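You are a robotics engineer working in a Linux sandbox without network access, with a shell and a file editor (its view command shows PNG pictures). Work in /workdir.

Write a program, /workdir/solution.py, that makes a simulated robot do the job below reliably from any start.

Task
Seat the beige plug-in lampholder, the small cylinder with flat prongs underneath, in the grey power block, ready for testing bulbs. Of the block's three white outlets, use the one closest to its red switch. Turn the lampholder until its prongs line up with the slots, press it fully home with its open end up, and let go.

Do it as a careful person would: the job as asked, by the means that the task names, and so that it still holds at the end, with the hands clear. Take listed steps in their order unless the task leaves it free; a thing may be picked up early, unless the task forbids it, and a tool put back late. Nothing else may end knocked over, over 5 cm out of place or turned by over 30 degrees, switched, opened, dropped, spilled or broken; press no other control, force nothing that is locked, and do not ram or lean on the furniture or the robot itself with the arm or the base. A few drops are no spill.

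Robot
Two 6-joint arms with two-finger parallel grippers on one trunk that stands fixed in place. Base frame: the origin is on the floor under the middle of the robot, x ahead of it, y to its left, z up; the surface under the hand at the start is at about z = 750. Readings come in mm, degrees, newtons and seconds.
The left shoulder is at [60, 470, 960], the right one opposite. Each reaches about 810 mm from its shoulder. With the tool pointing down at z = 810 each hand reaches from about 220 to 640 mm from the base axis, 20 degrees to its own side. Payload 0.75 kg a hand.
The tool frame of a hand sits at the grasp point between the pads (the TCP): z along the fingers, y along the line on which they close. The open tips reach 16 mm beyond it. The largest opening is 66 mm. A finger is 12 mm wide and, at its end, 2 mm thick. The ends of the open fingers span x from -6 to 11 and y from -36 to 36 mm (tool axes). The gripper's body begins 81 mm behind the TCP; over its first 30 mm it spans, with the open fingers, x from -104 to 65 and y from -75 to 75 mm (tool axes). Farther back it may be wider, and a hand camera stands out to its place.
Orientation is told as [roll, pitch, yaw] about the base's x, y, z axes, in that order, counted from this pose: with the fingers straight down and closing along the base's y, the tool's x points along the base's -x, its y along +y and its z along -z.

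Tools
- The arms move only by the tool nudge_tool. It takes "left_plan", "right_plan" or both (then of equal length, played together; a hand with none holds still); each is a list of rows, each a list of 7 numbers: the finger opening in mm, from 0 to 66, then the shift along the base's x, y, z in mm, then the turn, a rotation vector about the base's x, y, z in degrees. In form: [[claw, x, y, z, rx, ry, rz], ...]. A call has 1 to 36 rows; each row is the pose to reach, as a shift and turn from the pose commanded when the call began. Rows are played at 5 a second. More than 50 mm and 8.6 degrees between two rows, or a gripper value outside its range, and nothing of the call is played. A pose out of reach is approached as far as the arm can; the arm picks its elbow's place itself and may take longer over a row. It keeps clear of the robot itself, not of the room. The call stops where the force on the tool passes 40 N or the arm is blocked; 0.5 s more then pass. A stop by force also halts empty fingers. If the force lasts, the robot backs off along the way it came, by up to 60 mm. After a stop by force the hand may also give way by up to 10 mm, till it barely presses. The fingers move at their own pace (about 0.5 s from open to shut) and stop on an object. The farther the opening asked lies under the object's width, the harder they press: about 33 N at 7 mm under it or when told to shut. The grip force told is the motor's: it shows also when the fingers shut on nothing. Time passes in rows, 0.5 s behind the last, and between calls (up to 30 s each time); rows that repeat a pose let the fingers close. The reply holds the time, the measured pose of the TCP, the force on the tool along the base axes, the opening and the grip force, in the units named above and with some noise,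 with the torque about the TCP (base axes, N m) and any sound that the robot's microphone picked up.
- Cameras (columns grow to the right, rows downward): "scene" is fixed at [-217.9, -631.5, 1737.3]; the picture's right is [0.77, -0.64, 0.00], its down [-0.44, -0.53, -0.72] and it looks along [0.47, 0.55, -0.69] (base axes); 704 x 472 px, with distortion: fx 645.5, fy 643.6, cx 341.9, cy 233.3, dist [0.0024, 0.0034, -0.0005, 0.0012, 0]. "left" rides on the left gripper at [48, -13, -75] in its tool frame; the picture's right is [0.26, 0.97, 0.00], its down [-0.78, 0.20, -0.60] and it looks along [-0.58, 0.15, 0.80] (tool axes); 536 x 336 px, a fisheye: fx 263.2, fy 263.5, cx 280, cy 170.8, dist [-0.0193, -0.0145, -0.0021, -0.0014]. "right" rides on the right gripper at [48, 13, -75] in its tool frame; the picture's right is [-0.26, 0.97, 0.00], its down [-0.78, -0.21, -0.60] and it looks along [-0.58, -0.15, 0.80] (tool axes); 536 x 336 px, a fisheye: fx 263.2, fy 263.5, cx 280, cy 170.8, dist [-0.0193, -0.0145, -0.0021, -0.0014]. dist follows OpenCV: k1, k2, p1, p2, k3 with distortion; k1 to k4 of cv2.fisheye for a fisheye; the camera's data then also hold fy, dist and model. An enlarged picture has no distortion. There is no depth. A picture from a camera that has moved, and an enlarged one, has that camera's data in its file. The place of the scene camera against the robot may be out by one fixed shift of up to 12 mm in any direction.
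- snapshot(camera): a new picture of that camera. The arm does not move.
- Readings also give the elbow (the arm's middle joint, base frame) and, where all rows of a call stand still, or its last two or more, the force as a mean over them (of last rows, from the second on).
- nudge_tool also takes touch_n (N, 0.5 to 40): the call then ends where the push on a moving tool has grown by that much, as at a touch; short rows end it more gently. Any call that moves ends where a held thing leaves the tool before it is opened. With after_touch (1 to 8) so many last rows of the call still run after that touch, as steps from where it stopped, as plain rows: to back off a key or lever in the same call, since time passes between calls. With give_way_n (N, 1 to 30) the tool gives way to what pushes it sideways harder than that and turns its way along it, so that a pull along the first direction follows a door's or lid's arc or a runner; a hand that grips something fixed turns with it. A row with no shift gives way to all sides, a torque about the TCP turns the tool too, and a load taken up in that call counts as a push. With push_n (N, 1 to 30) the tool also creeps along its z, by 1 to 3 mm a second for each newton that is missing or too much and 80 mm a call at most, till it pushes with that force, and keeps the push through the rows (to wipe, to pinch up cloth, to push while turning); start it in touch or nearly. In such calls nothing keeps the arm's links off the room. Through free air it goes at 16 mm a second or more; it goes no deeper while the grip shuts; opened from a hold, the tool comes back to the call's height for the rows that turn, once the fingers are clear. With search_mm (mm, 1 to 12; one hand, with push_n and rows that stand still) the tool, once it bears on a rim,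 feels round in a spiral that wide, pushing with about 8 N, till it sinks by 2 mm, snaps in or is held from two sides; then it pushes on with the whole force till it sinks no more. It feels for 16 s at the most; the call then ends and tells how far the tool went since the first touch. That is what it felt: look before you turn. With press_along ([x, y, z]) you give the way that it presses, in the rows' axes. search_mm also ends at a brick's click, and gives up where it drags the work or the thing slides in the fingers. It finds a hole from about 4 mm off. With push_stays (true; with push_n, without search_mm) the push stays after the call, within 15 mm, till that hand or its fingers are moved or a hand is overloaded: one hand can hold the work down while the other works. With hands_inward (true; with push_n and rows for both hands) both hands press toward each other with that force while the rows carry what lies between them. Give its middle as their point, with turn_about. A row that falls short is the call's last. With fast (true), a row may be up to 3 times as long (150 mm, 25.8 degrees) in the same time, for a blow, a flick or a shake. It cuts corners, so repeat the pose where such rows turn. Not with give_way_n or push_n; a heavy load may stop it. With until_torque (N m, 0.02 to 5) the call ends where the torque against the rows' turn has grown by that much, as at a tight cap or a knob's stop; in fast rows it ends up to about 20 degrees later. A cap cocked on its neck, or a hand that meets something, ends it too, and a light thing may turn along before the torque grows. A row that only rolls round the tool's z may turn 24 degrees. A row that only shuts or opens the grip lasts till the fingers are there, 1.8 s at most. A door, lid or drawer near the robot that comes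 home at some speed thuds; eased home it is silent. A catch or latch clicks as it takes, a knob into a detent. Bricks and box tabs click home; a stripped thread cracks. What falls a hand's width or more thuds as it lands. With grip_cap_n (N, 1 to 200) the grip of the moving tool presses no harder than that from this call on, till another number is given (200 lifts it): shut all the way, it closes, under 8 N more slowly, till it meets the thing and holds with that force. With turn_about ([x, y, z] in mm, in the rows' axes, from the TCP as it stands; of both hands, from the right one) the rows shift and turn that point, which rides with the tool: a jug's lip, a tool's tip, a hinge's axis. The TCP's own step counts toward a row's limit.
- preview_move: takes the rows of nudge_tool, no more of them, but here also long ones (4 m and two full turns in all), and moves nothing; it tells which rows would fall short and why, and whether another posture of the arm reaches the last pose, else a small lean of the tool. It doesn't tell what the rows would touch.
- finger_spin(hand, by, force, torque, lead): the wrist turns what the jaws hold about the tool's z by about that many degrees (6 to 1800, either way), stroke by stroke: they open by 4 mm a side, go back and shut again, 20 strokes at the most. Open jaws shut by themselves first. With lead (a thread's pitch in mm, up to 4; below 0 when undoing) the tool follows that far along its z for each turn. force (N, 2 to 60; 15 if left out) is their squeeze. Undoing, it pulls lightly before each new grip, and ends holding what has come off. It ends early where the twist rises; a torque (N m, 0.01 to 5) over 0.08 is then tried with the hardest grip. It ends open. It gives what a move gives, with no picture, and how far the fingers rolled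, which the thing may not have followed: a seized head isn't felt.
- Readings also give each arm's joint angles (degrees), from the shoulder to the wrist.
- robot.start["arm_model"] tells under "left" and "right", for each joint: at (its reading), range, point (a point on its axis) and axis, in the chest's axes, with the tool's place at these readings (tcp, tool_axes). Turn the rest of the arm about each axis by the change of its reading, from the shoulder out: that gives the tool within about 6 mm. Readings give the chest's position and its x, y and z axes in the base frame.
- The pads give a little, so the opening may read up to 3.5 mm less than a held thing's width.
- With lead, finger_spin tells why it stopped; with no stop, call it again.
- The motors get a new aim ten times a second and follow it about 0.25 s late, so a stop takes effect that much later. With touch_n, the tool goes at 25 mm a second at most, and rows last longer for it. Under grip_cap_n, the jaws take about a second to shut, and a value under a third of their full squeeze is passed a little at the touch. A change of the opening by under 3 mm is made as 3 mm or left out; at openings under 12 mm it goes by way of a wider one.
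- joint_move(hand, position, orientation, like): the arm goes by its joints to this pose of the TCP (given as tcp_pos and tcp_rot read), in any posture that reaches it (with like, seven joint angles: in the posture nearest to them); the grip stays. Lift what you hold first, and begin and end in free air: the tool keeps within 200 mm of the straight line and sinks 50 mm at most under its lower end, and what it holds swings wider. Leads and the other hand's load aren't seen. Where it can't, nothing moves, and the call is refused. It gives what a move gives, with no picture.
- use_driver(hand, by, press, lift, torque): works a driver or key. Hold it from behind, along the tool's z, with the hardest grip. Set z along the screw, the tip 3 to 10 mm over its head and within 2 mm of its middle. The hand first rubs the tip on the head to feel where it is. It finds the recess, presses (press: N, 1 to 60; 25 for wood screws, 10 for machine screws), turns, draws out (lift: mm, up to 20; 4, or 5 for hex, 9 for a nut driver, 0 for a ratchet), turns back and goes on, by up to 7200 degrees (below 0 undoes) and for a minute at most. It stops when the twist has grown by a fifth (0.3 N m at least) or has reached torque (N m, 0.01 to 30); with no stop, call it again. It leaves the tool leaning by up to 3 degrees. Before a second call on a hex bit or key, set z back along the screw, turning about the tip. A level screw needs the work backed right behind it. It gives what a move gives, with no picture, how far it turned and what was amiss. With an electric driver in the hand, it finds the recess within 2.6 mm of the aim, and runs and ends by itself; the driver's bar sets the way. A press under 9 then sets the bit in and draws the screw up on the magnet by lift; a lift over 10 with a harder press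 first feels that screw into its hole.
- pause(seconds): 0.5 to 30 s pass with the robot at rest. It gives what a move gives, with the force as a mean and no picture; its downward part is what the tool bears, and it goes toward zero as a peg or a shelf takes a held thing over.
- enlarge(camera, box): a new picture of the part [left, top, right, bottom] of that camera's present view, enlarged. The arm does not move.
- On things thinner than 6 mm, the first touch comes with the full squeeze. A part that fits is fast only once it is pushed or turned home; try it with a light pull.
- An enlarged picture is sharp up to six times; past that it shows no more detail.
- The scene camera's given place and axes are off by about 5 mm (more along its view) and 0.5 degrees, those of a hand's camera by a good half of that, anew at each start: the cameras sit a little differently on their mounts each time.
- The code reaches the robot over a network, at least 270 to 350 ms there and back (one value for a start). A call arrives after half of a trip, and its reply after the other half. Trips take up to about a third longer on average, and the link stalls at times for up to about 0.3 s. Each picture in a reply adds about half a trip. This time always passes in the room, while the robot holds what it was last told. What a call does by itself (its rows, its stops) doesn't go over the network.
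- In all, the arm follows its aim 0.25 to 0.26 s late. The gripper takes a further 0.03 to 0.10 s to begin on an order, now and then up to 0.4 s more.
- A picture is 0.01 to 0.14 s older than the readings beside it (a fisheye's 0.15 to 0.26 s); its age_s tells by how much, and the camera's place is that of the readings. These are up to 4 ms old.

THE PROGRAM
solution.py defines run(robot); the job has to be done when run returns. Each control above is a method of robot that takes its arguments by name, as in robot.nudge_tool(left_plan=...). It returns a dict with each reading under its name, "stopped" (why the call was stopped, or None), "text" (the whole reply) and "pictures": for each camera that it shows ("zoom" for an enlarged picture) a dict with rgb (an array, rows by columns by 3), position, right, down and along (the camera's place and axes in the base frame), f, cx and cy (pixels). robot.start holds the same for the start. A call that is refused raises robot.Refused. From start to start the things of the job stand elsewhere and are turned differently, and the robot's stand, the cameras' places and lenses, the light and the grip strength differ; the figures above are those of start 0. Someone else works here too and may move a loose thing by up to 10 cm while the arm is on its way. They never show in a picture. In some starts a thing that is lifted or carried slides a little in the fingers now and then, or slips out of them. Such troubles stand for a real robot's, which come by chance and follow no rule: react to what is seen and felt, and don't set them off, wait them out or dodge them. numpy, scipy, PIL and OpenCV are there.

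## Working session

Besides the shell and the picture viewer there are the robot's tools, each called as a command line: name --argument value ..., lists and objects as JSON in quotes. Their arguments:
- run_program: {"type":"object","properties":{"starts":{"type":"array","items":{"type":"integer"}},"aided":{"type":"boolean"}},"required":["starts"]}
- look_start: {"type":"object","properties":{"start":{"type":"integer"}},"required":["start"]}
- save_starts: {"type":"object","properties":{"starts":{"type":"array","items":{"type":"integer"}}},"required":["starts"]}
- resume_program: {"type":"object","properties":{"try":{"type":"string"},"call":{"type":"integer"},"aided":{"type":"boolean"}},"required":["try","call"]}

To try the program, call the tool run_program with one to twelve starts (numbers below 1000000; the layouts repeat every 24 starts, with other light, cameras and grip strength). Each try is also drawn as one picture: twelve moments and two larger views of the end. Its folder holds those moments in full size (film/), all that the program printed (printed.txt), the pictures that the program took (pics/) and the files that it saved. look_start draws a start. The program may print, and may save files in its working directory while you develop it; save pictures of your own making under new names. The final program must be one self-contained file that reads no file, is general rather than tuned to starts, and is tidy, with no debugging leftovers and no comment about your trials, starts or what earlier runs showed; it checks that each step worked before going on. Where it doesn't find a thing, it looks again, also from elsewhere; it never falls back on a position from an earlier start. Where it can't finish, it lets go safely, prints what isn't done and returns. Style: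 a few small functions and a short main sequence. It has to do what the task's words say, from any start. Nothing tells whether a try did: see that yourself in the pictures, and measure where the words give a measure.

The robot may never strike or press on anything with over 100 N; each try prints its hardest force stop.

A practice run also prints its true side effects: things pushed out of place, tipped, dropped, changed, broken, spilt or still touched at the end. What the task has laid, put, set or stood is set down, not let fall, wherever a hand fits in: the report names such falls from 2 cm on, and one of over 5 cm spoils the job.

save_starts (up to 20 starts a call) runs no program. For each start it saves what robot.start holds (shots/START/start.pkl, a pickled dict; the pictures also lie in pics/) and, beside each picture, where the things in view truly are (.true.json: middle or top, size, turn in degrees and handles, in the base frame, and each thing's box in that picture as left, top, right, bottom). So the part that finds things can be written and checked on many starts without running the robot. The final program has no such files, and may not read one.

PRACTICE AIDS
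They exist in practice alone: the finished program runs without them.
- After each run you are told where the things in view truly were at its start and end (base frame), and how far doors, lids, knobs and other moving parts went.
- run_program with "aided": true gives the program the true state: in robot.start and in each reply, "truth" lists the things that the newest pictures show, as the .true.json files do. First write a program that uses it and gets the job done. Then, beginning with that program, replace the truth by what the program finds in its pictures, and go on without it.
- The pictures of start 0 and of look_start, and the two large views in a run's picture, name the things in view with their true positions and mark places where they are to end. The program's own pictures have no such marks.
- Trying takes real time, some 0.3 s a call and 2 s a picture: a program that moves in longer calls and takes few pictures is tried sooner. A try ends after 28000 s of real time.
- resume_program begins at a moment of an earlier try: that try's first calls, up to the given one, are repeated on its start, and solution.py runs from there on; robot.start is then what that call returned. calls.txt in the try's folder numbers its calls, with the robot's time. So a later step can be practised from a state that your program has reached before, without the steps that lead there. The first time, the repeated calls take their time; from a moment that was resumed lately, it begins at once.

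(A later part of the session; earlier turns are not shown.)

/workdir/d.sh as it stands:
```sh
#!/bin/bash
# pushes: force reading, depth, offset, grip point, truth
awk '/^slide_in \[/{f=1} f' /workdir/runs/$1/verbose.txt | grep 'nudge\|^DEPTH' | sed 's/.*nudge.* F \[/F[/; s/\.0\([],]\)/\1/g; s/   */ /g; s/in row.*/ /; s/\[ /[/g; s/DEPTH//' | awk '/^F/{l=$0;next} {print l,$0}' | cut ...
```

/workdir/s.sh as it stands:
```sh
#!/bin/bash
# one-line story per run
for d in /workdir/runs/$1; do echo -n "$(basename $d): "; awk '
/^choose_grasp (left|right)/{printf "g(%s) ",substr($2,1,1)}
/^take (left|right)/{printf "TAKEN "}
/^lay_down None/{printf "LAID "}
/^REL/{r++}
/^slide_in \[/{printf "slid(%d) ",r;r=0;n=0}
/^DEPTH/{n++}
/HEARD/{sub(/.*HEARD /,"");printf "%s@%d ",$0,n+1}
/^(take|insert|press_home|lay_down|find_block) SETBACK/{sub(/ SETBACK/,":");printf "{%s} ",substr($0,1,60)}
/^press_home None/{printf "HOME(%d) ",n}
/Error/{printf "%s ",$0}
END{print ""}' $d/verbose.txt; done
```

run_program --starts '[7,20,46,3]' --aided true

```text
start 7: the program ran to its end; ended at 231 s after 145 calls; force stops 2, the hardest at 40 N; side effects: none; picture: runs/044_start7/film.png
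truly, at the start (base frame, mm): plug-in lampholder middle [335.0, -16.0, 778.0], turned 94.0 degrees; right bench outlet middle [540.0, -45.0, 781.0], turned -90.0 degrees; reset button middle [530.0, -84.0, 792.0], slid to -0.0 (shut 0.0, open 3.0); power block switch middle [540.0, -142.0, 794.0], turned to -12.0 degrees (shut -12.0, open 12.0); dimmer knob middle [540.0, -213.0, 797.0], turned to 135.0 degrees (shut -135.0, open 135.0); test button middle [550.0, -84.0, 792.0], slid to -0.0 (shut 0.0, open 3.0); pliers middle [483.0, -249.0, 758.0], turned 88.0 degrees; insulating tape middle [550.0, -322.0, 759.0], turned -90.0 degrees; cross screwdriver middle [645.0, -225.0, 765.0], turned -84.0 degrees; battery cap middle [625.0, 73.0, 759.0], turned 99.0 degrees; outlet tester middle [628.0, 159.0, 763.0], turned -107.0 degrees; voltage pen middle [635.0, 0.0, 759.0], turned 99.0 degrees
truly, at the end (base frame, mm): plug-in lampholder middle [539.0, -45.0, 803.0], turned -91.0 degrees; right bench outlet middle [540.0, -45.0, 781.0], turned -90.0 degrees; reset button middle [530.0, -84.0, 792.0], slid to -0.0 (shut 0.0, open 3.0); test button middle [550.0, -84.0, 792.0], slid to -0.0 (shut 0.0, open 3.0); voltage pen button middle [638.0, -14.0, 770.0], slid to -0.0 (shut 0.0, open 2.0); voltage pen middle [635.0, 0.0, 759.0], turned 99.0 degrees; battery cap middle [625.0, 73.0, 759.0], turned 99.0 degrees; power block switch middle [540.0, -142.0, 794.0], turned to -12.0 degrees (shut -12.0, open 12.0); outlet tester middle [628.0, 159.0, 763.0], turned -107.0 degrees; dimmer knob middle [540.0, -213.0, 797.0], turned to 135.0 degrees (shut -135.0, open 135.0); chrome cover plate middle [750.0, -80.0, 760.0], turned -90.0 degrees; cross screwdriver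 middle [645.0, -225.0, 765.0], turned -84.0 degrees; pliers middle [483.0, -249.0, 758.0], turned 88.0 degrees; insulating tape middle [550.0, -322.0, 759.0], turned -90.0 degrees; parts dish middle [890.0, 45.0, 771.0], turned -90.0 degrees; sponge middle [650.0, -520.0, 816.0]
truly, parts that move: reset button slides from 0 (shut) to 3 (open) mm: -0 at the start, -0 to -0 on the way, -0 at the end; power block switch turns from -12 (shut) to 12 (open) degrees: -12 at the start, -12 to -12 on the way, -12 at the end; dimmer knob turns from -135 (shut) to 135 (open) degrees: 135 at the start, 135 to 135 on the way, 135 at the end; test button slides from 0 (shut) to 3 (open) mm: -0 at the start, -0 to -0 on the way, -0 at the end; fourth lampholder turns from -2 (shut) to 2 (open) degrees: 0 at the start, 0 to 0 on the way, 0 at the end; voltage pen button slides from 0 (shut) to 2 (open) mm: -0 at the start, -0 to -0 on the way, -0 at the end
WALL 90 ([234.0, -67.0, 768.0], 180.0, 90) call 51
The lampholder is plugged in.

start 20: the program ran to its end; ended at 267 s after 162 calls; force stops 0; side effects: none; picture: runs/044_start20/film.png
truly, at the start (base frame, mm): plug-in lampholder middle [385.0, -8.0, 778.0], turned -60.0 degrees; right bench outlet middle [540.0, 5.0, 781.0], turned -90.0 degrees; reset button middle [530.0, -34.0, 792.0], slid to -0.0 (shut 0.0, open 3.0); test button middle [550.0, -34.0, 792.0], slid to -0.0 (shut 0.0, open 3.0); power block switch middle [540.0, -92.0, 794.0], turned to -12.0 degrees (shut -12.0, open 12.0); dimmer knob middle [540.0, -163.0, 797.0], turned to 135.0 degrees (shut -135.0, open 135.0); battery cap middle [625.0, 123.0, 759.0], turned 99.0 degrees; pliers middle [483.0, -199.0,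 758.0], turned 88.0 degrees; voltage pen button middle [638.0, 36.0, 770.0], slid to -0.0 (shut 0.0, open 2.0); voltage pen middle [635.0, 50.0, 759.0], turned 99.0 degrees; outlet tester middle [628.0, 209.0, 763.0], turned -107.0 degrees; insulating tape middle [550.0, -272.0, 759.0], turned -90.0 degrees
truly, at the end (base frame, mm): plug-in lampholder middle [539.0, 5.0, 803.0], turned 90.0 degrees; right bench outlet middle [540.0, 5.0, 781.0], turned -90.0 degrees; reset button middle [530.0, -34.0, 792.0], slid to -0.0 (shut 0.0, open 3.0); test button middle [550.0, -34.0, 792.0], slid to -0.0 (shut 0.0, open 3.0); voltage pen button middle [638.0, 36.0, 770.0], slid to -0.0 (shut 0.0, open 2.0); battery cap middle [625.0, 123.0, 759.0], turned 99.0 degrees; voltage pen middle [635.0, 50.0, 759.0], turned 99.0 degrees; power block switch middle [540.0, -92.0, 794.0], turned to -12.0 degrees (shut -12.0, open 12.0); outlet tester middle [628.0, 209.0, 763.0], turned -107.0 degrees; dimmer knob middle [540.0, -163.0, 797.0], turned to 135.0 degrees (shut -135.0, open 135.0); chrome cover plate middle [750.0, -30.0, 760.0], turned -90.0 degrees; cross screwdriver middle [645.0, -175.0, 765.0], turned -84.0 degrees; pliers middle [483.0, -199.0, 758.0], turned 88.0 degrees; insulating tape middle [550.0, -272.0, 759.0], turned -90.0 degrees; sponge middle [650.0, -470.0, 816.0]; parts dish middle [890.0, 95.0, 771.0], turned -90.0 degrees
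truly, parts that move: reset button slides from 0 (shut) to 3 (open) mm: -0 at the start, -0 to -0 on the way, -0 at the end; test button slides from 0 (shut) to 3 (open) mm: -0 at the start, -0 to -0 on the way, -0 at the end; power block switch turns from -12 (shut) to 12 (open) degrees: -12 at the start, -12 to -12 on the way, -12 at the end; dimmer knob turns from -135 (shut) to 135 (open) degrees: 135 at the start, 135 to 135 on the way, 135 at the end; voltage pen button slides from 0 (shut) to 2 (open) mm: -0 at the start, -0 to -0 on the way, -0 at the end; fourth lampholder turns from -2 (shut) to 2 (open) degrees: 0 at the start, 0 to 0 on the way, 0 at the end
WALL 60 ([231.0, -61.0, 768.0], -32.0, 90) call 49
The lampholder is plugged in.

start 46: the program ran to its end; ended at 81 s after 52 calls; force stops 0; side effects: none; picture: runs/044_start46/film.png
truly, at the start (base frame, mm): plug-in lampholder middle [316.0, 99.0, 778.0], turned 11.0 degrees; right bench outlet middle [490.0, -45.0, 781.0], turned -90.0 degrees; reset button middle [480.0, -84.0, 792.0], slid to -0.0 (shut 0.0, open 3.0); power block switch middle [490.0, -142.0, 794.0], turned to -12.0 degrees (shut -12.0, open 12.0); test button middle [500.0, -84.0, 792.0], slid to -0.0 (shut 0.0, open 3.0); dimmer knob middle [490.0, -213.0, 797.0], turned to 135.0 degrees (shut -135.0, open 135.0); pliers middle [433.0, -249.0, 758.0], turned 88.0 degrees; outlet tester middle [578.0, 159.0, 763.0], turned -107.0 degrees; insulating tape middle [500.0, -322.0, 759.0], turned -90.0 degrees; voltage pen middle [585.0, 0.0, 759.0], turned 99.0 degrees; cross screwdriver middle [595.0, -225.0, 765.0], turned -84.0 degrees; fourth lampholder middle [529.0, 453.0, 767.0],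 turned to 0.0 degrees (shut -2.0, open 2.0); split cord end middle [438.0, 538.0, 752.0], turned -90.0 degrees; extension cord middle [442.0, 538.0, 754.0]; chrome cover plate middle [700.0, -80.0, 760.0], turned -90.0 degrees; mounting crossbar middle [625.0, 459.0, 751.0], turned -111.0 degrees
truly, at the end (base frame, mm): plug-in lampholder middle [236.0, -62.0, 768.0], turned -174.0 degrees; right bench outlet middle [490.0, -45.0, 781.0], turned -90.0 degrees; reset button middle [480.0, -84.0, 792.0], slid to -0.0 (shut 0.0, open 3.0); test button middle [500.0, -84.0, 792.0], slid to -0.0 (shut 0.0, open 3.0); power block switch middle [490.0, -142.0, 794.0], turned to -12.0 degrees (shut -12.0, open 12.0); dimmer knob middle [490.0, -213.0, 797.0], turned to 135.0 degrees (shut -135.0, open 135.0); pliers middle [433.0, -249.0, 758.0], turned 88.0 degrees; insulating tape middle [500.0, -322.0, 759.0], turned -90.0 degrees; voltage pen middle [585.0, 0.0, 759.0], turned 99.0 degrees; battery cap middle [575.0, 73.0, 759.0], turned 99.0 degrees; cross screwdriver middle [595.0, -225.0, 765.0], turned -84.0 degrees; outlet tester middle [578.0, 159.0, 763.0], turned -107.0 degrees; sponge middle [600.0, -520.0, 816.0]; chrome cover plate middle [700.0, -80.0, 760.0], turned -90.0 degrees
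truly, parts that move: reset button slides from 0 (shut) to 3 (open) mm: -0 at the start, -0 to -0 on the way, -0 at the end; power block switch turns from -12 (shut) to 12 (open) degrees: -12 at the start, -12 to -12 on the way, -12 at the end; test button slides from 0 (shut) to 3 (open) mm: -0 at the start, -0 to -0 on the way, -0 at the end; dimmer knob turns from -135 (shut) to 135 (open) degrees: 135 at the start, 135 to 135 on the way, 135 at the end; fourth lampholder turns from -2 (shut) to 2 (open) degrees: 0 at the start, 0 to 0 on the way, 0 at the end
Traceback (most recent call last):
  File "solution.py", line 1181, in run
    try: _run(Proxy(robot))
         ~~~~^^^^^^^^^^^^^^
  File "solution.py", line 1073, in run
    m = place(look_again(arm, lamp, 90), MIDDLE)
              ~~~~~~~~~~^^^^^^^^^^^^^^^
  File "solution.py", line 768, in look_again
    raise Setback("the lampholder is no longer where it was")
<run_path>.Setback: the lampholder is no longer where it was

start 3: the program ran to its end; ended at 75 s after 45 calls; force stops 0; side effects: none; picture: runs/044_start3/film.png
truly, at the start (base frame, mm): plug-in lampholder middle [241.0, 167.0, 778.0], turned -149.0 degrees; right bench outlet middle [490.0, 5.0, 781.0], turned -90.0 degrees; power block switch middle [490.0, -92.0, 794.0], turned to -12.0 degrees (shut -12.0, open 12.0); reset button middle [480.0, -34.0, 792.0], slid to -0.0 (shut 0.0, open 3.0); dimmer knob middle [490.0, -163.0, 797.0], turned to 135.0 degrees (shut -135.0, open 135.0); test button middle [500.0, -34.0, 792.0], slid to -0.0 (shut 0.0, open 3.0); pliers middle [433.0, -199.0, 758.0], turned 88.0 degrees; insulating tape middle [500.0, -272.0, 759.0], turned -90.0 degrees; cross screwdriver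 middle [595.0, -175.0, 765.0], turned -84.0 degrees; voltage pen button middle [588.0, 36.0, 770.0], slid to -0.0 (shut 0.0, open 2.0); voltage pen middle [585.0, 50.0, 759.0], turned 99.0 degrees; battery cap middle [575.0, 123.0, 759.0], turned 99.0 degrees; chrome cover plate middle [700.0, -30.0, 760.0], turned -90.0 degrees; outlet tester middle [578.0, 209.0, 763.0], turned -107.0 degrees
truly, at the end (base frame, mm): plug-in lampholder middle [229.0, -65.0, 767.0], turned -53.0 degrees; right bench outlet middle [490.0, 5.0, 781.0], turned -90.0 degrees; reset button middle [480.0, -34.0, 792.0], slid to -0.0 (shut 0.0, open 3.0); power block switch middle [490.0, -92.0, 794.0], turned to -12.0 degrees (shut -12.0, open 12.0); test button middle [500.0, -34.0, 792.0], slid to -0.0 (shut 0.0, open 3.0); pliers middle [433.0, -199.0, 758.0], turned 88.0 degrees; dimmer knob middle [490.0, -163.0, 797.0], turned to 135.0 degrees (shut -135.0, open 135.0); insulating tape middle [500.0, -272.0, 759.0], turned -90.0 degrees; voltage pen button middle [588.0, 36.0, 770.0], slid to -0.0 (shut 0.0, open 2.0); voltage pen middle [585.0, 50.0, 759.0], turned 99.0 degrees; cross screwdriver middle [595.0, -175.0, 765.0], turned -84.0 degrees; battery cap middle [575.0, 123.0, 759.0], turned 99.0 degrees; sponge middle [600.0, -470.0, 816.0]; outlet tester middle [578.0, 209.0, 763.0], turned -107.0 degrees; chrome cover plate middle [700.0, -30.0, 760.0], turned -90.0 degrees
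truly, parts that move: power block switch turns from -12 (shut) to 12 (open) degrees: -12 at the start, -12 to -12 on the way, -12 at the end; reset button slides from 0 (shut) to 3 (open) mm: -0 at the start, -0 to -0 on the way, -0 at the end; dimmer knob turns from -135 (shut) to 135 (open) degrees: 135 at the start, 135 to 135 on the way, 135 at the end; test button slides from 0 (shut) to 3 (open) mm: -0 at the start, -0 to -0 on the way, -0 at the end; voltage pen button slides from 0 (shut) to 2 (open) mm: -0 at the start, -0 to -0 on the way, -0 at the end; fourth lampholder turns from -2 (shut) to 2 (open) degrees: 0 at the start, 0 to 0 on the way, 0 at the end
Traceback (most recent call last):
  File "solution.py", line 1181, in run
    try: _run(Proxy(robot))
         ~~~~^^^^^^^^^^^^^^
  File "solution.py", line 1073, in run
    m = place(look_again(arm, lamp, 90), MIDDLE)
              ~~~~~~~~~~^^^^^^^^^^^^^^^
  File "solution.py", line 768, in look_again
    raise Setback("the lampholder is no longer where it was")
<run_path>.Setback: the lampholder is no longer where it was
```

```bash
cd /workdir && ./s.sh '044*'; grep -h '^LAID\|^WALL' runs/044*/verbose.txt
```

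```text
044_start20: g(r) g(r) TAKEN LAID g(r) TAKEN LAID g(l) TAKEN slid(3) snap@10 HOME(12) 
044_start3: g(l) g(l) TAKEN LAID 
044_start46: g(l) g(l) TAKEN LAID 
044_start7: g(r) g(r) TAKEN LAID g(r) TAKEN LAID g(l) TAKEN slid(3) snap@12 HOME(14) 
LAID 60 ([231.0, -61.0, 768.0], -32.0, 90)
WALL ([231.0, -61.0, 768.0], -32.0, 90) call 49
LAID 35 ([229.0, -65.0, 767.0], -53.0, 90)
LAID 90 ([236.0, -62.0, 768.0], -174.0, 90)
LAID 90 ([234.0, -67.0, 768.0], 180.0, 90)
WALL ([234.0, -67.0, 768.0], 180.0, 90) call 51
```

```bash
cd /workdir && for r in 7 20; do grep -B12 '^WALL' runs/044_start$r/verbose.txt | sed 's/   */ /g' | cut -c1-200; done; for r in 7 20 46 3; do grep -A2 '^LAID' runs/044_start$r/verbose.txt | sed 's/   */ /g' | cut -c1-100; done; ./d.sh 044_start7 | tail -5
```

```text
 39 nudge r 60.9 step [ 66. -2.7 7.6 -20.3 0.8 -0.5 0.2] -> [230.7, -34.6, 833.0] [3.9, 42.3, 92.6] q [73, 67, 0, 30, -12, 123, -21] F [10.2, 30.4, -7.5] w 65.7 
 40 nudge r 62.5 step [66. 1. -3.3 27.4 1. -0.6 0.5] -> [235.0, -26.7, 812.2] [2.4, 39.9, 92.1] q [73, 70, 0, 28, -12, 120, -21] F [-7.3, -24.7, 6.1] w 65.4 
 41 joint r 64.5 step None -> [291.9, -69.2, 892.7] [-2.6, 21.6, -0.2] q [53, 36, 0, 71, 16, 88, 50] F [14.1, 19.9, -0.8] w 65.7 
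 42 nudge r 66.3 step [20. 0. 0. 0. 0. 0. 0.] -> [292.0, -69.1, 893.1] [-2.4, 21.5, -0.7] q [53, 36, 0, 72, 16, 88, 51] F [5.5, 8.8, -4.8] w 19.8 
 43 nudge r 68.9 step [ 20. 0.1 -0.4 -98.4 0.3 0.2 0.9] -> [292.9, -67.9, 815.4] [-0.2, 20.1, 1.1] q [53, 41, 0, 78, 16, 75, 46] F [2.3, 4.6, 6.2] w 19.8 
see_resting [[234.5 -77.1 772.9] z[ -3. 100. -1.] yaw-176] 0.64 29.32 truth ([234.0, -67.0, 768.0], 180.0, 90)
 45 nudge r 71.6 step [ 20. -0.2 19.7 -28.4 1.1 -1. -1.2] -> [292.9, -53.5, 782.9] [0.6, 19.9, 0.1] q [54, 46, 0, 76, 17, 71, 46] F [-10.2, -15.5, 5.1] w 19.8 
 46 nudge r 73.2 step [20. 1.4 -2.6 18.5 0.7 -1.7 0.5] -> [292.6, -57.0, 783.5] [0.1, 19.2, 0.1] q [54, 45, 0, 77, 16, 70, 47] F [11.9, 16.4, -7.0] w 19.8 
 47 nudge r 74.8 step [ 20. -8.4 -5.1 -24.4 -1.7 2.5 0.8] -> [288.0, -57.7, 780.5] [0.4, 19.9, 0.8] q [54, 45, 0, 77, 17, 70, 46] F [2.8, 3.1, 4.6] w 19.8 
 48 nudge r 76.7 step [ 20. -69.8 -1.7 -1.5 -0.5 -0. -1. ] {'touch_n': 6} -> [278.5, -58.7, 774.1] [-0.1, 20.3, 1.0] q [55, 45, 0, 79, 18, 69, 46] F [2.7, 4.3, 0.3] w 19.8 stopped in row 5 (right hand
 49 nudge r 78.9 step [20. 16.2 1.1 60.6 1. -1.2 -0.3] -> [291.9, -60.2, 819.3] [-0.4, 20.3, 0.8] q [54, 42, 0, 76, 16, 76, 47] F [-1.8, -0.5, -8.8] w 19.8 
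 50 nudge r 81.5 step [66. -3.8 -6.3 96.2 -0.2 -0.1 -0.1] -> [292.2, -62.7, 915.6] [-0.9, 20.2, 0.6] q [54, 34, 0, 69, 16, 90, 51] F [0.2, 0.3, -9.0] w 66.0 
WALL ([234.0, -67.0, 768.0], 180.0, 90) call 51
lay_down None
LAID 60 ([231.0, -61.0, 768.0], -32.0, 90)
 39 nudge r 65.2 step [ 66. 3.1 6.6 -30.9 0.5 -0. -0.1] -> [242.1, -42.8, 801.7] [-4.3, 41.7, 57.0] q [66, 70, 0, 30, 2, 121, 8] F [-0.4, -2.3, 5.1] w 65.9 
 40 nudge r 66.4 step [66. -1.9 -3.6 37.5 1.4 -0.7 -0.3] -> [241.8, -42.5, 794.8] [-4.2, 41.5, 57.0] q [66, 71, 0, 30, 2, 120, 8] F [2.4, 5.6, 4.9] w 65.9 
 41 joint r 68.3 step None -> [289.6, -63.3, 892.8] [-2.8, 21.4, -0.4] q [54, 37, 0, 70, 16, 88, 51] F [15.7, 20.2, -1.5] w 65.9 
 42 nudge r 70.4 step [20. 0. 0. 0. 0. 0. 0.] -> [289.1, -63.7, 893.0] [-2.5, 21.5, -0.7] q [54, 36, 0, 70, 16, 88, 51] F [13.2, 17.9, -1.8] w 20.3 
 43 nudge r 73.1 step [ 20. -1.3 1.6 -98.7 0.5 0.6 -0.2] -> [289.9, -61.0, 814.2] [-0.3, 20.6, -0.3] q [54, 42, 0, 77, 17, 75, 48] F [4.0, 3.8, 6.1] w 20.3 
see_resting [[227.4 -78.9 753.5] z[50. 87. -2.] yaw-28] 0.65 123.70 truth ([231.0, -61.0, 768.0], -32.0, 90)
 45 nudge r 76.2 step [ 20. 2.5 -0.8 -54.1 0.1 -0.3 -0.1] -> [292.2, -63.0, 760.0] [0.3, 20.4, 0.0] q [53, 47, 0, 78, 18, 68, 45] F [-2.3, -2.4, 4.2] w 20.3 
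 46 nudge r 77.6 step [ 20. -68.9 -1.3 -1. -0.6 -0.3 0.2] {'touch_n': 6} -> [290.4, -63.9, 758.3] [0.0, 20.6, -0.1] q [54, 47, 0, 78, 18, 68, 45] F [-3.9, -4.8, -0.3] w 20.3 stopped in row 3 (right ha
 47 nudge r 79.9 step [20. 16.5 2.4 62.6 1.2 -1.3 -0.3] -> [304.0, -64.6, 804.9] [0.0, 20.6, -0.3] q [52, 44, 0, 75, 17, 75, 46] F [-2.8, -0.6, -9.2] w 20.3 
 48 nudge r 82.8 step [ 66. -5.1 -7.1 111.7 -0.1 -0.1 -0. ] -> [301.4, -65.9, 916.1] [0.1, 20.6, -0.1] q [52, 34, 0, 69, 16, 89, 50] F [-1.5, -0.6, -9.8] w 65.8 
WALL ([231.0, -61.0, 768.0], -32.0, 90) call 49
LAID 90 ([234.0, -67.0, 768.0], 180.0, 90)
 39 nudge r 60.9 step [ 66. -2.7 7.6 -20.3 0.8 -0.5 0.2] -> [230.7, -34.6, 833.0] [3.9, 42.3, 92.6] 
 40 nudge r 62.5 step [66. 1. -3.3 27.4 1. -0.6 0.5] -> [235.0, -26.7, 812.2] [2.4, 39.9, 92.1] q [7
LAID 60 ([231.0, -61.0, 768.0], -32.0, 90)
 39 nudge r 65.2 step [ 66. 3.1 6.6 -30.9 0.5 -0. -0.1] -> [242.1, -42.8, 801.7] [-4.3, 41.7, 57.0] 
 40 nudge r 66.4 step [66. -1.9 -3.6 37.5 1.4 -0.7 -0.3] -> [241.8, -42.5, 794.8] [-4.2, 41.5, 57.0]
LAID 90 ([236.0, -62.0, 768.0], -174.0, 90)
 47 joint l 73.1 step None -> [280.0, -36.0, 901.5] [0.9, 20.2, 0.7] q [60, 58, 0, 29, 18, 104, 64] 
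 48 nudge l 75.0 step [20. 0. 0. 0. 0. 0. 0.] -> [280.1, -36.0, 899.0] [1.1, 20.3, 0.4] q [60, 58, 0
LAID 35 ([229.0, -65.0, 767.0], -53.0, 90)
 40 joint l 66.3 step None -> [276.2, -38.3, 900.6] [0.9, 20.5, 0.8] q [61, 58, 0, 28, 18, 104, 64] 
 41 nudge l 68.2 step [20. 0. 0. 0. 0. 0. 0.] -> [276.0, -38.3, 900.5] [0.8, 20.5, 0.4] q [61, 58, 0
F[1.2, 4.5, 26.6] w 33.9   12.4 off [-1. 1.2] grip [-3.6 -2. 6. ] ([539, -45, 806], -91, 2)
F[-4.8, 5, 26.6] w 33.9   13.4 off [-2.8 2.5] grip [-3.2 -2.2 5.5] ([539, -45, 805], -91, 2)
F[-4.7, 3.1, -0.9] w 33.9 stopped    15.5 off [-2.5 1.9] grip [-3.9 -2.1 6.4] ([539, -45, 803], -91, 2)
F[-5.8, 5.1, 1.4] w 33.9 stopped    15.7 off [-1.6 1.1] grip [-3.9 -2.1 6.5] ([539, -45, 803], -91, 1)
F[18.9, -15.9, -9.1] w 48.9   15.8 off [-1.2 -0.1] grip [-1.2 -1.5 46.5] ([539, -45, 803], -91, 1)
```

```bash
cd /workdir; ls; wc -l src/*.py; cat mk.sh; cat src/a_geom.py src/e_arm.py
```

```text
d.sh
dev
f.sh
m.png
m0.png
m1.png
m2.png
mk.sh
mont.py
p.sh
pics
q.sh
res_rest.pkl
runs
s.sh
set_rest.pkl
shots
solution.py
src
src_035
src_041
src_043
src_v1
start0
t.py
tl.py
tl2.py
v.sh
   82 src/a_geom.py
  109 src/b_vision.py
   99 src/c_lamp.py
   99 src/d_block.py
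  191 src/e_arm.py
   90 src/f_plan.py
  376 src/g_task.py
 1046 total
#!/bin/bash
# mk.sh experiment.py [checkpoint.pkl]
cd /workdir; cat src/*.py $1 dev/dbg.py > solution.py
if [ -n "$2" ]; then echo "STATES=['$(base64 -w0 $2)']" >> solution.py; fi
python3 -c "import ast;ast.parse(open('solution.py').read())"
"""Seat the plug-in lampholder in the outlet next to the power block's red switch.

The hand takes the lampholder from the side with leaning fingers, so that its own
camera sees prongs and slots in one picture.  The arm's readings are a few degrees
out, so every fine move is measured in that camera.  Poses are 4 x 4 matrices (mm).
"""
import contextlib
import itertools

import cv2
import numpy as np
from scipy.spatial.transform import Rotation

TABLE_Z = 750.0
# Lampholder: origin in the middle of its underside, z to the open end, prongs apart along y.
RADIUS, HEIGHT, PRONG_LENGTH, PRONG_GAP = 17.5, 40.0, 16.5, 6.35
# Block: origin on the face of the outlet to be used, z up, y away from the switch.
FACE_Z = TABLE_Z + 40.0
OUTLETS_Y = (0.0, 50.0, 100.0)
SWITCH, RESET = np.array([0.0, -97.0, 8.0]), np.array([-10.0, -39.0, 4.0])


# ---------------------------------------------------------------- geometry

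def pose(shift=(0, 0, 0), turn=(0, 0, 0)):
    """The pose with this position and rotation vector (degrees)."""
    T = np.eye(4)
    T[:3, :3] = Rotation.from_rotvec(np.asarray(turn, float), degrees=True).as_matrix()
    T[:3, 3] = shift
    return T


def place(T, points):
    return np.asarray(points, float) @ T[:3, :3].T + T[:3, 3]


def difference(a, b):
    """Shift and rotation vector, in base axes, that lead from pose a to pose b."""
    turn = Rotation.from_matrix(b[:3, :3] @ a[:3, :3].T).as_rotvec(degrees=True)
    return np.r_[b[:3, 3] - a[:3, 3], turn]


def moved(T, step):
    """Pose T after a shift and a turn about its own origin, both in base axes."""
    return pose(T[:3, 3] + step[:3], step[3:]) @ pose(-T[:3, 3]) @ T


DOWN = pose(turn=(0, 180, 0))
inv, norm = np.linalg.inv, np.linalg.norm


def leaning(position, azimuth, lean):
    """Tool pose whose fingers point down and, by lean degrees, toward the azimuth."""
    return pose(position, (0, 0, azimuth)) @ pose(turn=(0, -lean, 0)) @ DOWN


def ring(radius, z=0.0, count=48):
    a = np.linspace(0, 2 * np.pi, count, endpoint=False)
    return np.c_[radius * np.cos(a), radius * np.sin(a), np.full(count, z)]


def corners(low, high):
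    return np.array(list(itertools.product(*zip(low, high))), float)


def rounded_square(half_x, half_y, radius):
    arc = ring(radius, count=16) @ pose(turn=(0, 0, 11.25))[:3, :3].T
    return arc + np.sign(arc) * (half_x - radius, half_y - radius, 0)


def project(pic, points):
    """Pixels of base-frame points in a picture."""
    x, y, z = np.moveaxis((points - np.asarray(pic["position"]))
                          @ np.array([pic["right"], pic["down"], pic["along"]]).T, -1, 0)
    if pic.get("model") == "fisheye":
        r = np.hypot(x, y) + 1e-9
        angle = np.minimum(np.arctan2(r, z), 1.4)
        scale = angle * np.polyval([*pic["dist"][::-1], 1], angle ** 2) / r
    else:
        scale = 1 / np.maximum(z, 1e-3)
    return np.stack([pic["cx"] + pic["f"] * x * scale,
                     pic["cy"] + pic.get("fy", pic["f"]) * y * scale], -1)


# ---------------------------------------------------------------- arms

OPEN, AJAR, NARROW, SHUT = 66.0, 49.0, 14.0, 0.0
# How far (degrees) each joint's aim has to lead it, turning backward and forward.
LEADS = np.array([(-0.2, -2.4, 0, -0.75, -0.25, -0.3, -0.3), (0.2, -0.2, 0, 0.15, 0.3, 0.2, 0.3)])
STIFFNESS = np.array([43, 265, np.inf, 227, 45, 37, 20])    # of the joints, N m per radian
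GRIP = np.array([0, 0, 28.0])       # where the lampholder is held, in its own frame
ON_TOP = np.array([6, 0, 11.5])     # where its open end is when the fingertips bear on it, in the tool's frame
# The gripper's shape in the tool's frame: fingers shut on the lampholder, tips ajar, and the rest.
FINGERS = [np.vstack([corners((-7, 17 * side, 16), (11, 21 * side, 16)),
                      corners((-15, 17 * side, -50), (27, 56 * side, -50))]) for side in (-1, 1)]
FINGERTIPS = corners((-6, -AJAR / 2 - 3, 16), (11, AJAR / 2 + 3, 16))
GRIPPER = np.vstack([corners((-25, -50, -55), (36, 50, -50)), corners((-30, -70, -111), (30, 70, -75)),
                     corners((65, -22, -92), (65, 22, -72)), corners((-104, -24, -120), (-104, 24, -81)),
                     corners((-40, -40, -200), (40, 40, -200))])


class Setback(Exception):
    """A step did not work out and has to be begun anew."""


@contextlib.contextmanager
def setbacks_told(robot):
    """Print a setback or a refused call, and go on."""
    try:
        yield
    except (Setback, robot.Refused) as trouble:
        print("Setback:", trouble)


class Arm:
    """One arm with its gripper and camera.  It keeps track of the pose last commanded,
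    and of the lampholder's pose in the hand (held)."""

    def __init__(self, robot, name):
        self.robot, self.name, self.side = robot, name, 1 if name == "left" else -1
        model = robot.start["arm_model"][name]
        _, shoulder, _, elbow, _, wrist, _ = np.array(model["point"])
        self.shoulder = shoulder + robot.start["chest position"]
        self.links = norm(elbow - shoulder), norm(wrist - elbow), norm(model["tcp"] - wrist)
        self.bend = np.degrees(np.arccos((elbow - shoulder)[2] / self.links[0])) - model["at"][1]
        self.sign = np.sign(model["axis"][0][2])
        self.limits = np.array(model["range"], float)
        self.heard = ""
        self.read(robot.start)
        self.command, self.claw, self.held, self.leads = self.pose, OPEN, None, LEADS.copy()
        first = robot.start["pictures"][name]
        self.cast = colour_cast(first)
        self.lens = {key: first[key] for key in ("f", "fy", "cx", "cy", "dist", "model")}
        self.mount = inv(self.pose) @ camera_pose(first)
        self.picture_size = np.array(first["rgb"].shape[1::-1])

    def read(self, reply):
        turn = Rotation.from_euler("xyz", reply[self.name + "_tcp_rot"], degrees=True)
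        self.pose = pose(reply[self.name + "_tcp_pos"], turn.as_rotvec(degrees=True)) @ DOWN
        self.joints = np.array(reply[self.name + "_joint angles"])
        self.width = reply[self.name + "_width"]
        self.heard += str(reply.get("heard") or "")

    def tool_pose(self, q):
        upper, fore, hand = self.links
        return (pose(self.shoulder, (0, 0, self.sign * q[0])) @ pose(turn=(0, q[1] + self.bend, 0))
                @ pose((0, 0, upper), (0, q[3] - self.bend - 90, 0)) @ pose((fore, 0, 0), (self.sign * q[4], 0, 0))
                @ pose(turn=(0, q[5], 0)) @ pose((hand, 0, 0), (self.sign * q[6], 0, 0)) @ pose(turn=(0, 90, 0)))

    def angles(self, T):
        """Joint angles for a tool pose; the elbow stays a little bent and the wrist never flips."""
        upper, fore, hand = self.links
        wrist = T[:3, 3] - hand * T[:3, 2] - self.shoulder
        span = min(norm(wrist), upper + fore - 6)
        swing = np.degrees(np.arctan2(wrist[1], wrist[0]))
        rise = np.arcsin(wrist[2] / norm(wrist)) + np.arccos((upper ** 2 + span ** 2 - fore ** 2) / (2 * upper * span))
        lift = 90 - np.degrees(rise) - self.bend
        elbow = 180 - np.degrees(np.arccos((upper ** 2 + fore ** 2 - span ** 2) / (2 * upper * fore))) + self.bend
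        forearm = pose(turn=(0, 0, swing)) @ pose(turn=(0, lift + elbow - 90, 0))
        m = (forearm.T @ T @ pose(turn=(0, -90, 0)))[:3, :3]
        roll, pitch, spin = np.degrees([np.arctan2(m[1, 0], -m[2, 0]), np.arccos(m[0, 0]), np.arctan2(m[0, 1], m[0, 2])])
        return np.array([self.sign * swing, lift, 0, elbow, self.sign * roll, pitch, self.sign * spin])

    def margin(self, *poses):
        """How far (degrees) these tool poses keep from the joints' limits and from a straight elbow or wrist."""
        q = np.array([self.angles(T) for T in poses])
        room = np.delete(np.minimum(q - self.limits[:, 0], self.limits[:, 1] - q), 2, axis=1).min()
        jump = abs(np.diff(q, axis=0)).max(initial=0)
        return min(room - 4, q[:, 5].min() - 10, q[:, 3].min() - self.bend - 19, 90 - jump)

    def joint_move(self, q):
        goal = self.tool_pose(q)
        angles = Rotation.from_matrix((goal @ DOWN)[:3, :3]).as_euler("xyz", degrees=True)
        self.follow(goal, self.robot.joint_move(hand=self.name, position=goal[:3, 3].tolist(),
                                                orientation=angles.tolist(), like=q.tolist()))

    def travel(self, goal):
        """Swing to a pose by the joints; in stages, where the hand would dip or the whole swing is refused."""
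        def lowest(q):
            T = self.tool_pose(q)
            return min(T[2, 3] - 60, place(T, GRIPPER)[:, 2].min())
        end = self.angles(goal).clip(*self.limits.T)
        floor = min(lowest(self.joints), lowest(end))
        if min(map(lowest, np.linspace(self.joints, end, 12))) > floor - 20:
            with contextlib.suppress(self.robot.Refused):
                return self.joint_move(end)
        for q in np.linspace(self.joints, end, int(abs(end - self.joints).max() / 40) + 2)[1:-1]:
            while lowest(q) < floor + 10:
                q[1] -= 1
            self.joint_move(q)
        self.joint_move(end)

    def relaxed(self):
        """The command under which the hand stays where it is and presses on nothing."""
        return self.tool_pose(self.angles(self.pose) + self.leads.mean(0))

    def follow(self, command, reply, may_stop=False):
        """Take in the reply to a move; returns whether it was stopped."""
        self.read(reply)
        self.command = self.relaxed() if reply["stopped"] else command
        if reply["stopped"] and not may_stop:
            raise Setback(reply["stopped"])
        return bool(reply["stopped"])

    def play(self, poses, may_stop=False, row_mm=15, **options):
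        """Command these tool poses in turn, each a row or, if it is far, a straight line of rows."""
        rows = []
        for start, end in zip([self.command, *poses], [*poses, poses[-1]]):
            step = difference(start, end)
            parts = np.linspace(0, 1, int(max(norm(step[:3]) / row_mm, norm(step[3:]) / 5)) + 2)[1:]
            rows += [[self.claw, *difference(self.command, moved(start, step * part)).tolist()] for part in parts]
        return self.follow(poses[-1], self.robot.nudge_tool(**{self.name + "_plan": rows}, **options), may_stop)

    def grip(self, claw, held=None):
        self.claw, self.held = claw, held
        self.play([self.command] * 3)

    def release(self):
        """Open the fingers a little if they grip."""
        self.grip(min(self.width + 15, OPEN) if self.claw == SHUT else self.claw)

    def reach(self, goal, tolerance=3.0, tries=3):
        """Move to a pose.  Each joint is first led by what its friction and sag take away, so the way is straight."""
        for _ in range(tries):
            error = difference(self.pose, goal)
            if max(norm(error[:3]), norm(error[3:])) < tolerance:
                break
            before, wanted = self.angles(self.pose), self.angles(goal)
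            ways, moving = ((wanted > before).astype(int), np.arange(7)), abs(wanted - before) > 0.12
            lead = np.where(moving, self.leads[ways], self.angles(self.command) - before)
            self.play([self.tool_pose(before + lead), self.tool_pose(wanted + lead)])
            self.leads[ways] += 0.4 * moving * np.clip(wanted - self.angles(self.pose), -0.6, 0.6)
            self.leads = self.leads.clip(LEADS - 1, LEADS + 1)

    def deflection(self, q, point, force):
        """How far (degrees) the soft joints give way when a point in the tool's frame exerts a force."""
        levers = [place(self.tool_pose(q + dq), point) - place(self.tool_pose(q), point) for dq in np.eye(7)]
        return np.degrees(np.degrees(levers) @ force / 1000 / STIFFNESS)

    def glide(self, stops, may_stop=False):
        """Pass through stops (tool pose, force that the grip exerts, rows to get there) in one call."""
        before, aim = self.angles(self.pose), self.angles(self.command)
        lead, poses = self.leads.mean(0), []
        for goal, force, rows in stops:
            wanted = self.angles(goal)
            lead = np.where(abs(wanted - before) > 0.05, self.leads[(wanted > before).astype(int), np.arange(7)], lead)
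            lead[1] = self.leads[1, 1]      # the shoulder always bears down
            following = wanted + lead + self.deflection(wanted, place(self.held, GRIP), force)
            poses += [self.tool_pose(q) for q in np.linspace(aim, following, rows + 1)[1:]]
            before, aim = wanted, following
        self.play(poses, may_stop)

    def view(self):
        """The camera's present place and lens, for working out where things will show."""
        T = self.pose @ self.mount
        return dict(self.lens, right=T[:3, 0], down=T[:3, 1], along=T[:3, 2], position=T[:3, 3])

    def snapshot(self):
        return self.robot.snapshot(camera=self.name)["pictures"][self.name]

    def enlarge(self, point, half_mm):
        """An enlarged picture of what lies within half_mm of a point."""
        view = self.view()
        half = int(np.clip(view["f"] * half_mm / norm(point - view["position"]), 45, self.picture_size.min() // 2))
        middle = np.clip(project(view, point), half, self.picture_size - half).astype(int)
        box = np.r_[middle - half, middle + half].tolist()
        return self.robot.enlarge(camera=self.name, box=box)["pictures"]["zoom"]


def camera_pose(pic):
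    T = pose(pic["position"])
    T[:3, :3] = np.transpose([pic["right"], pic["down"], pic["along"]])
    return T
```

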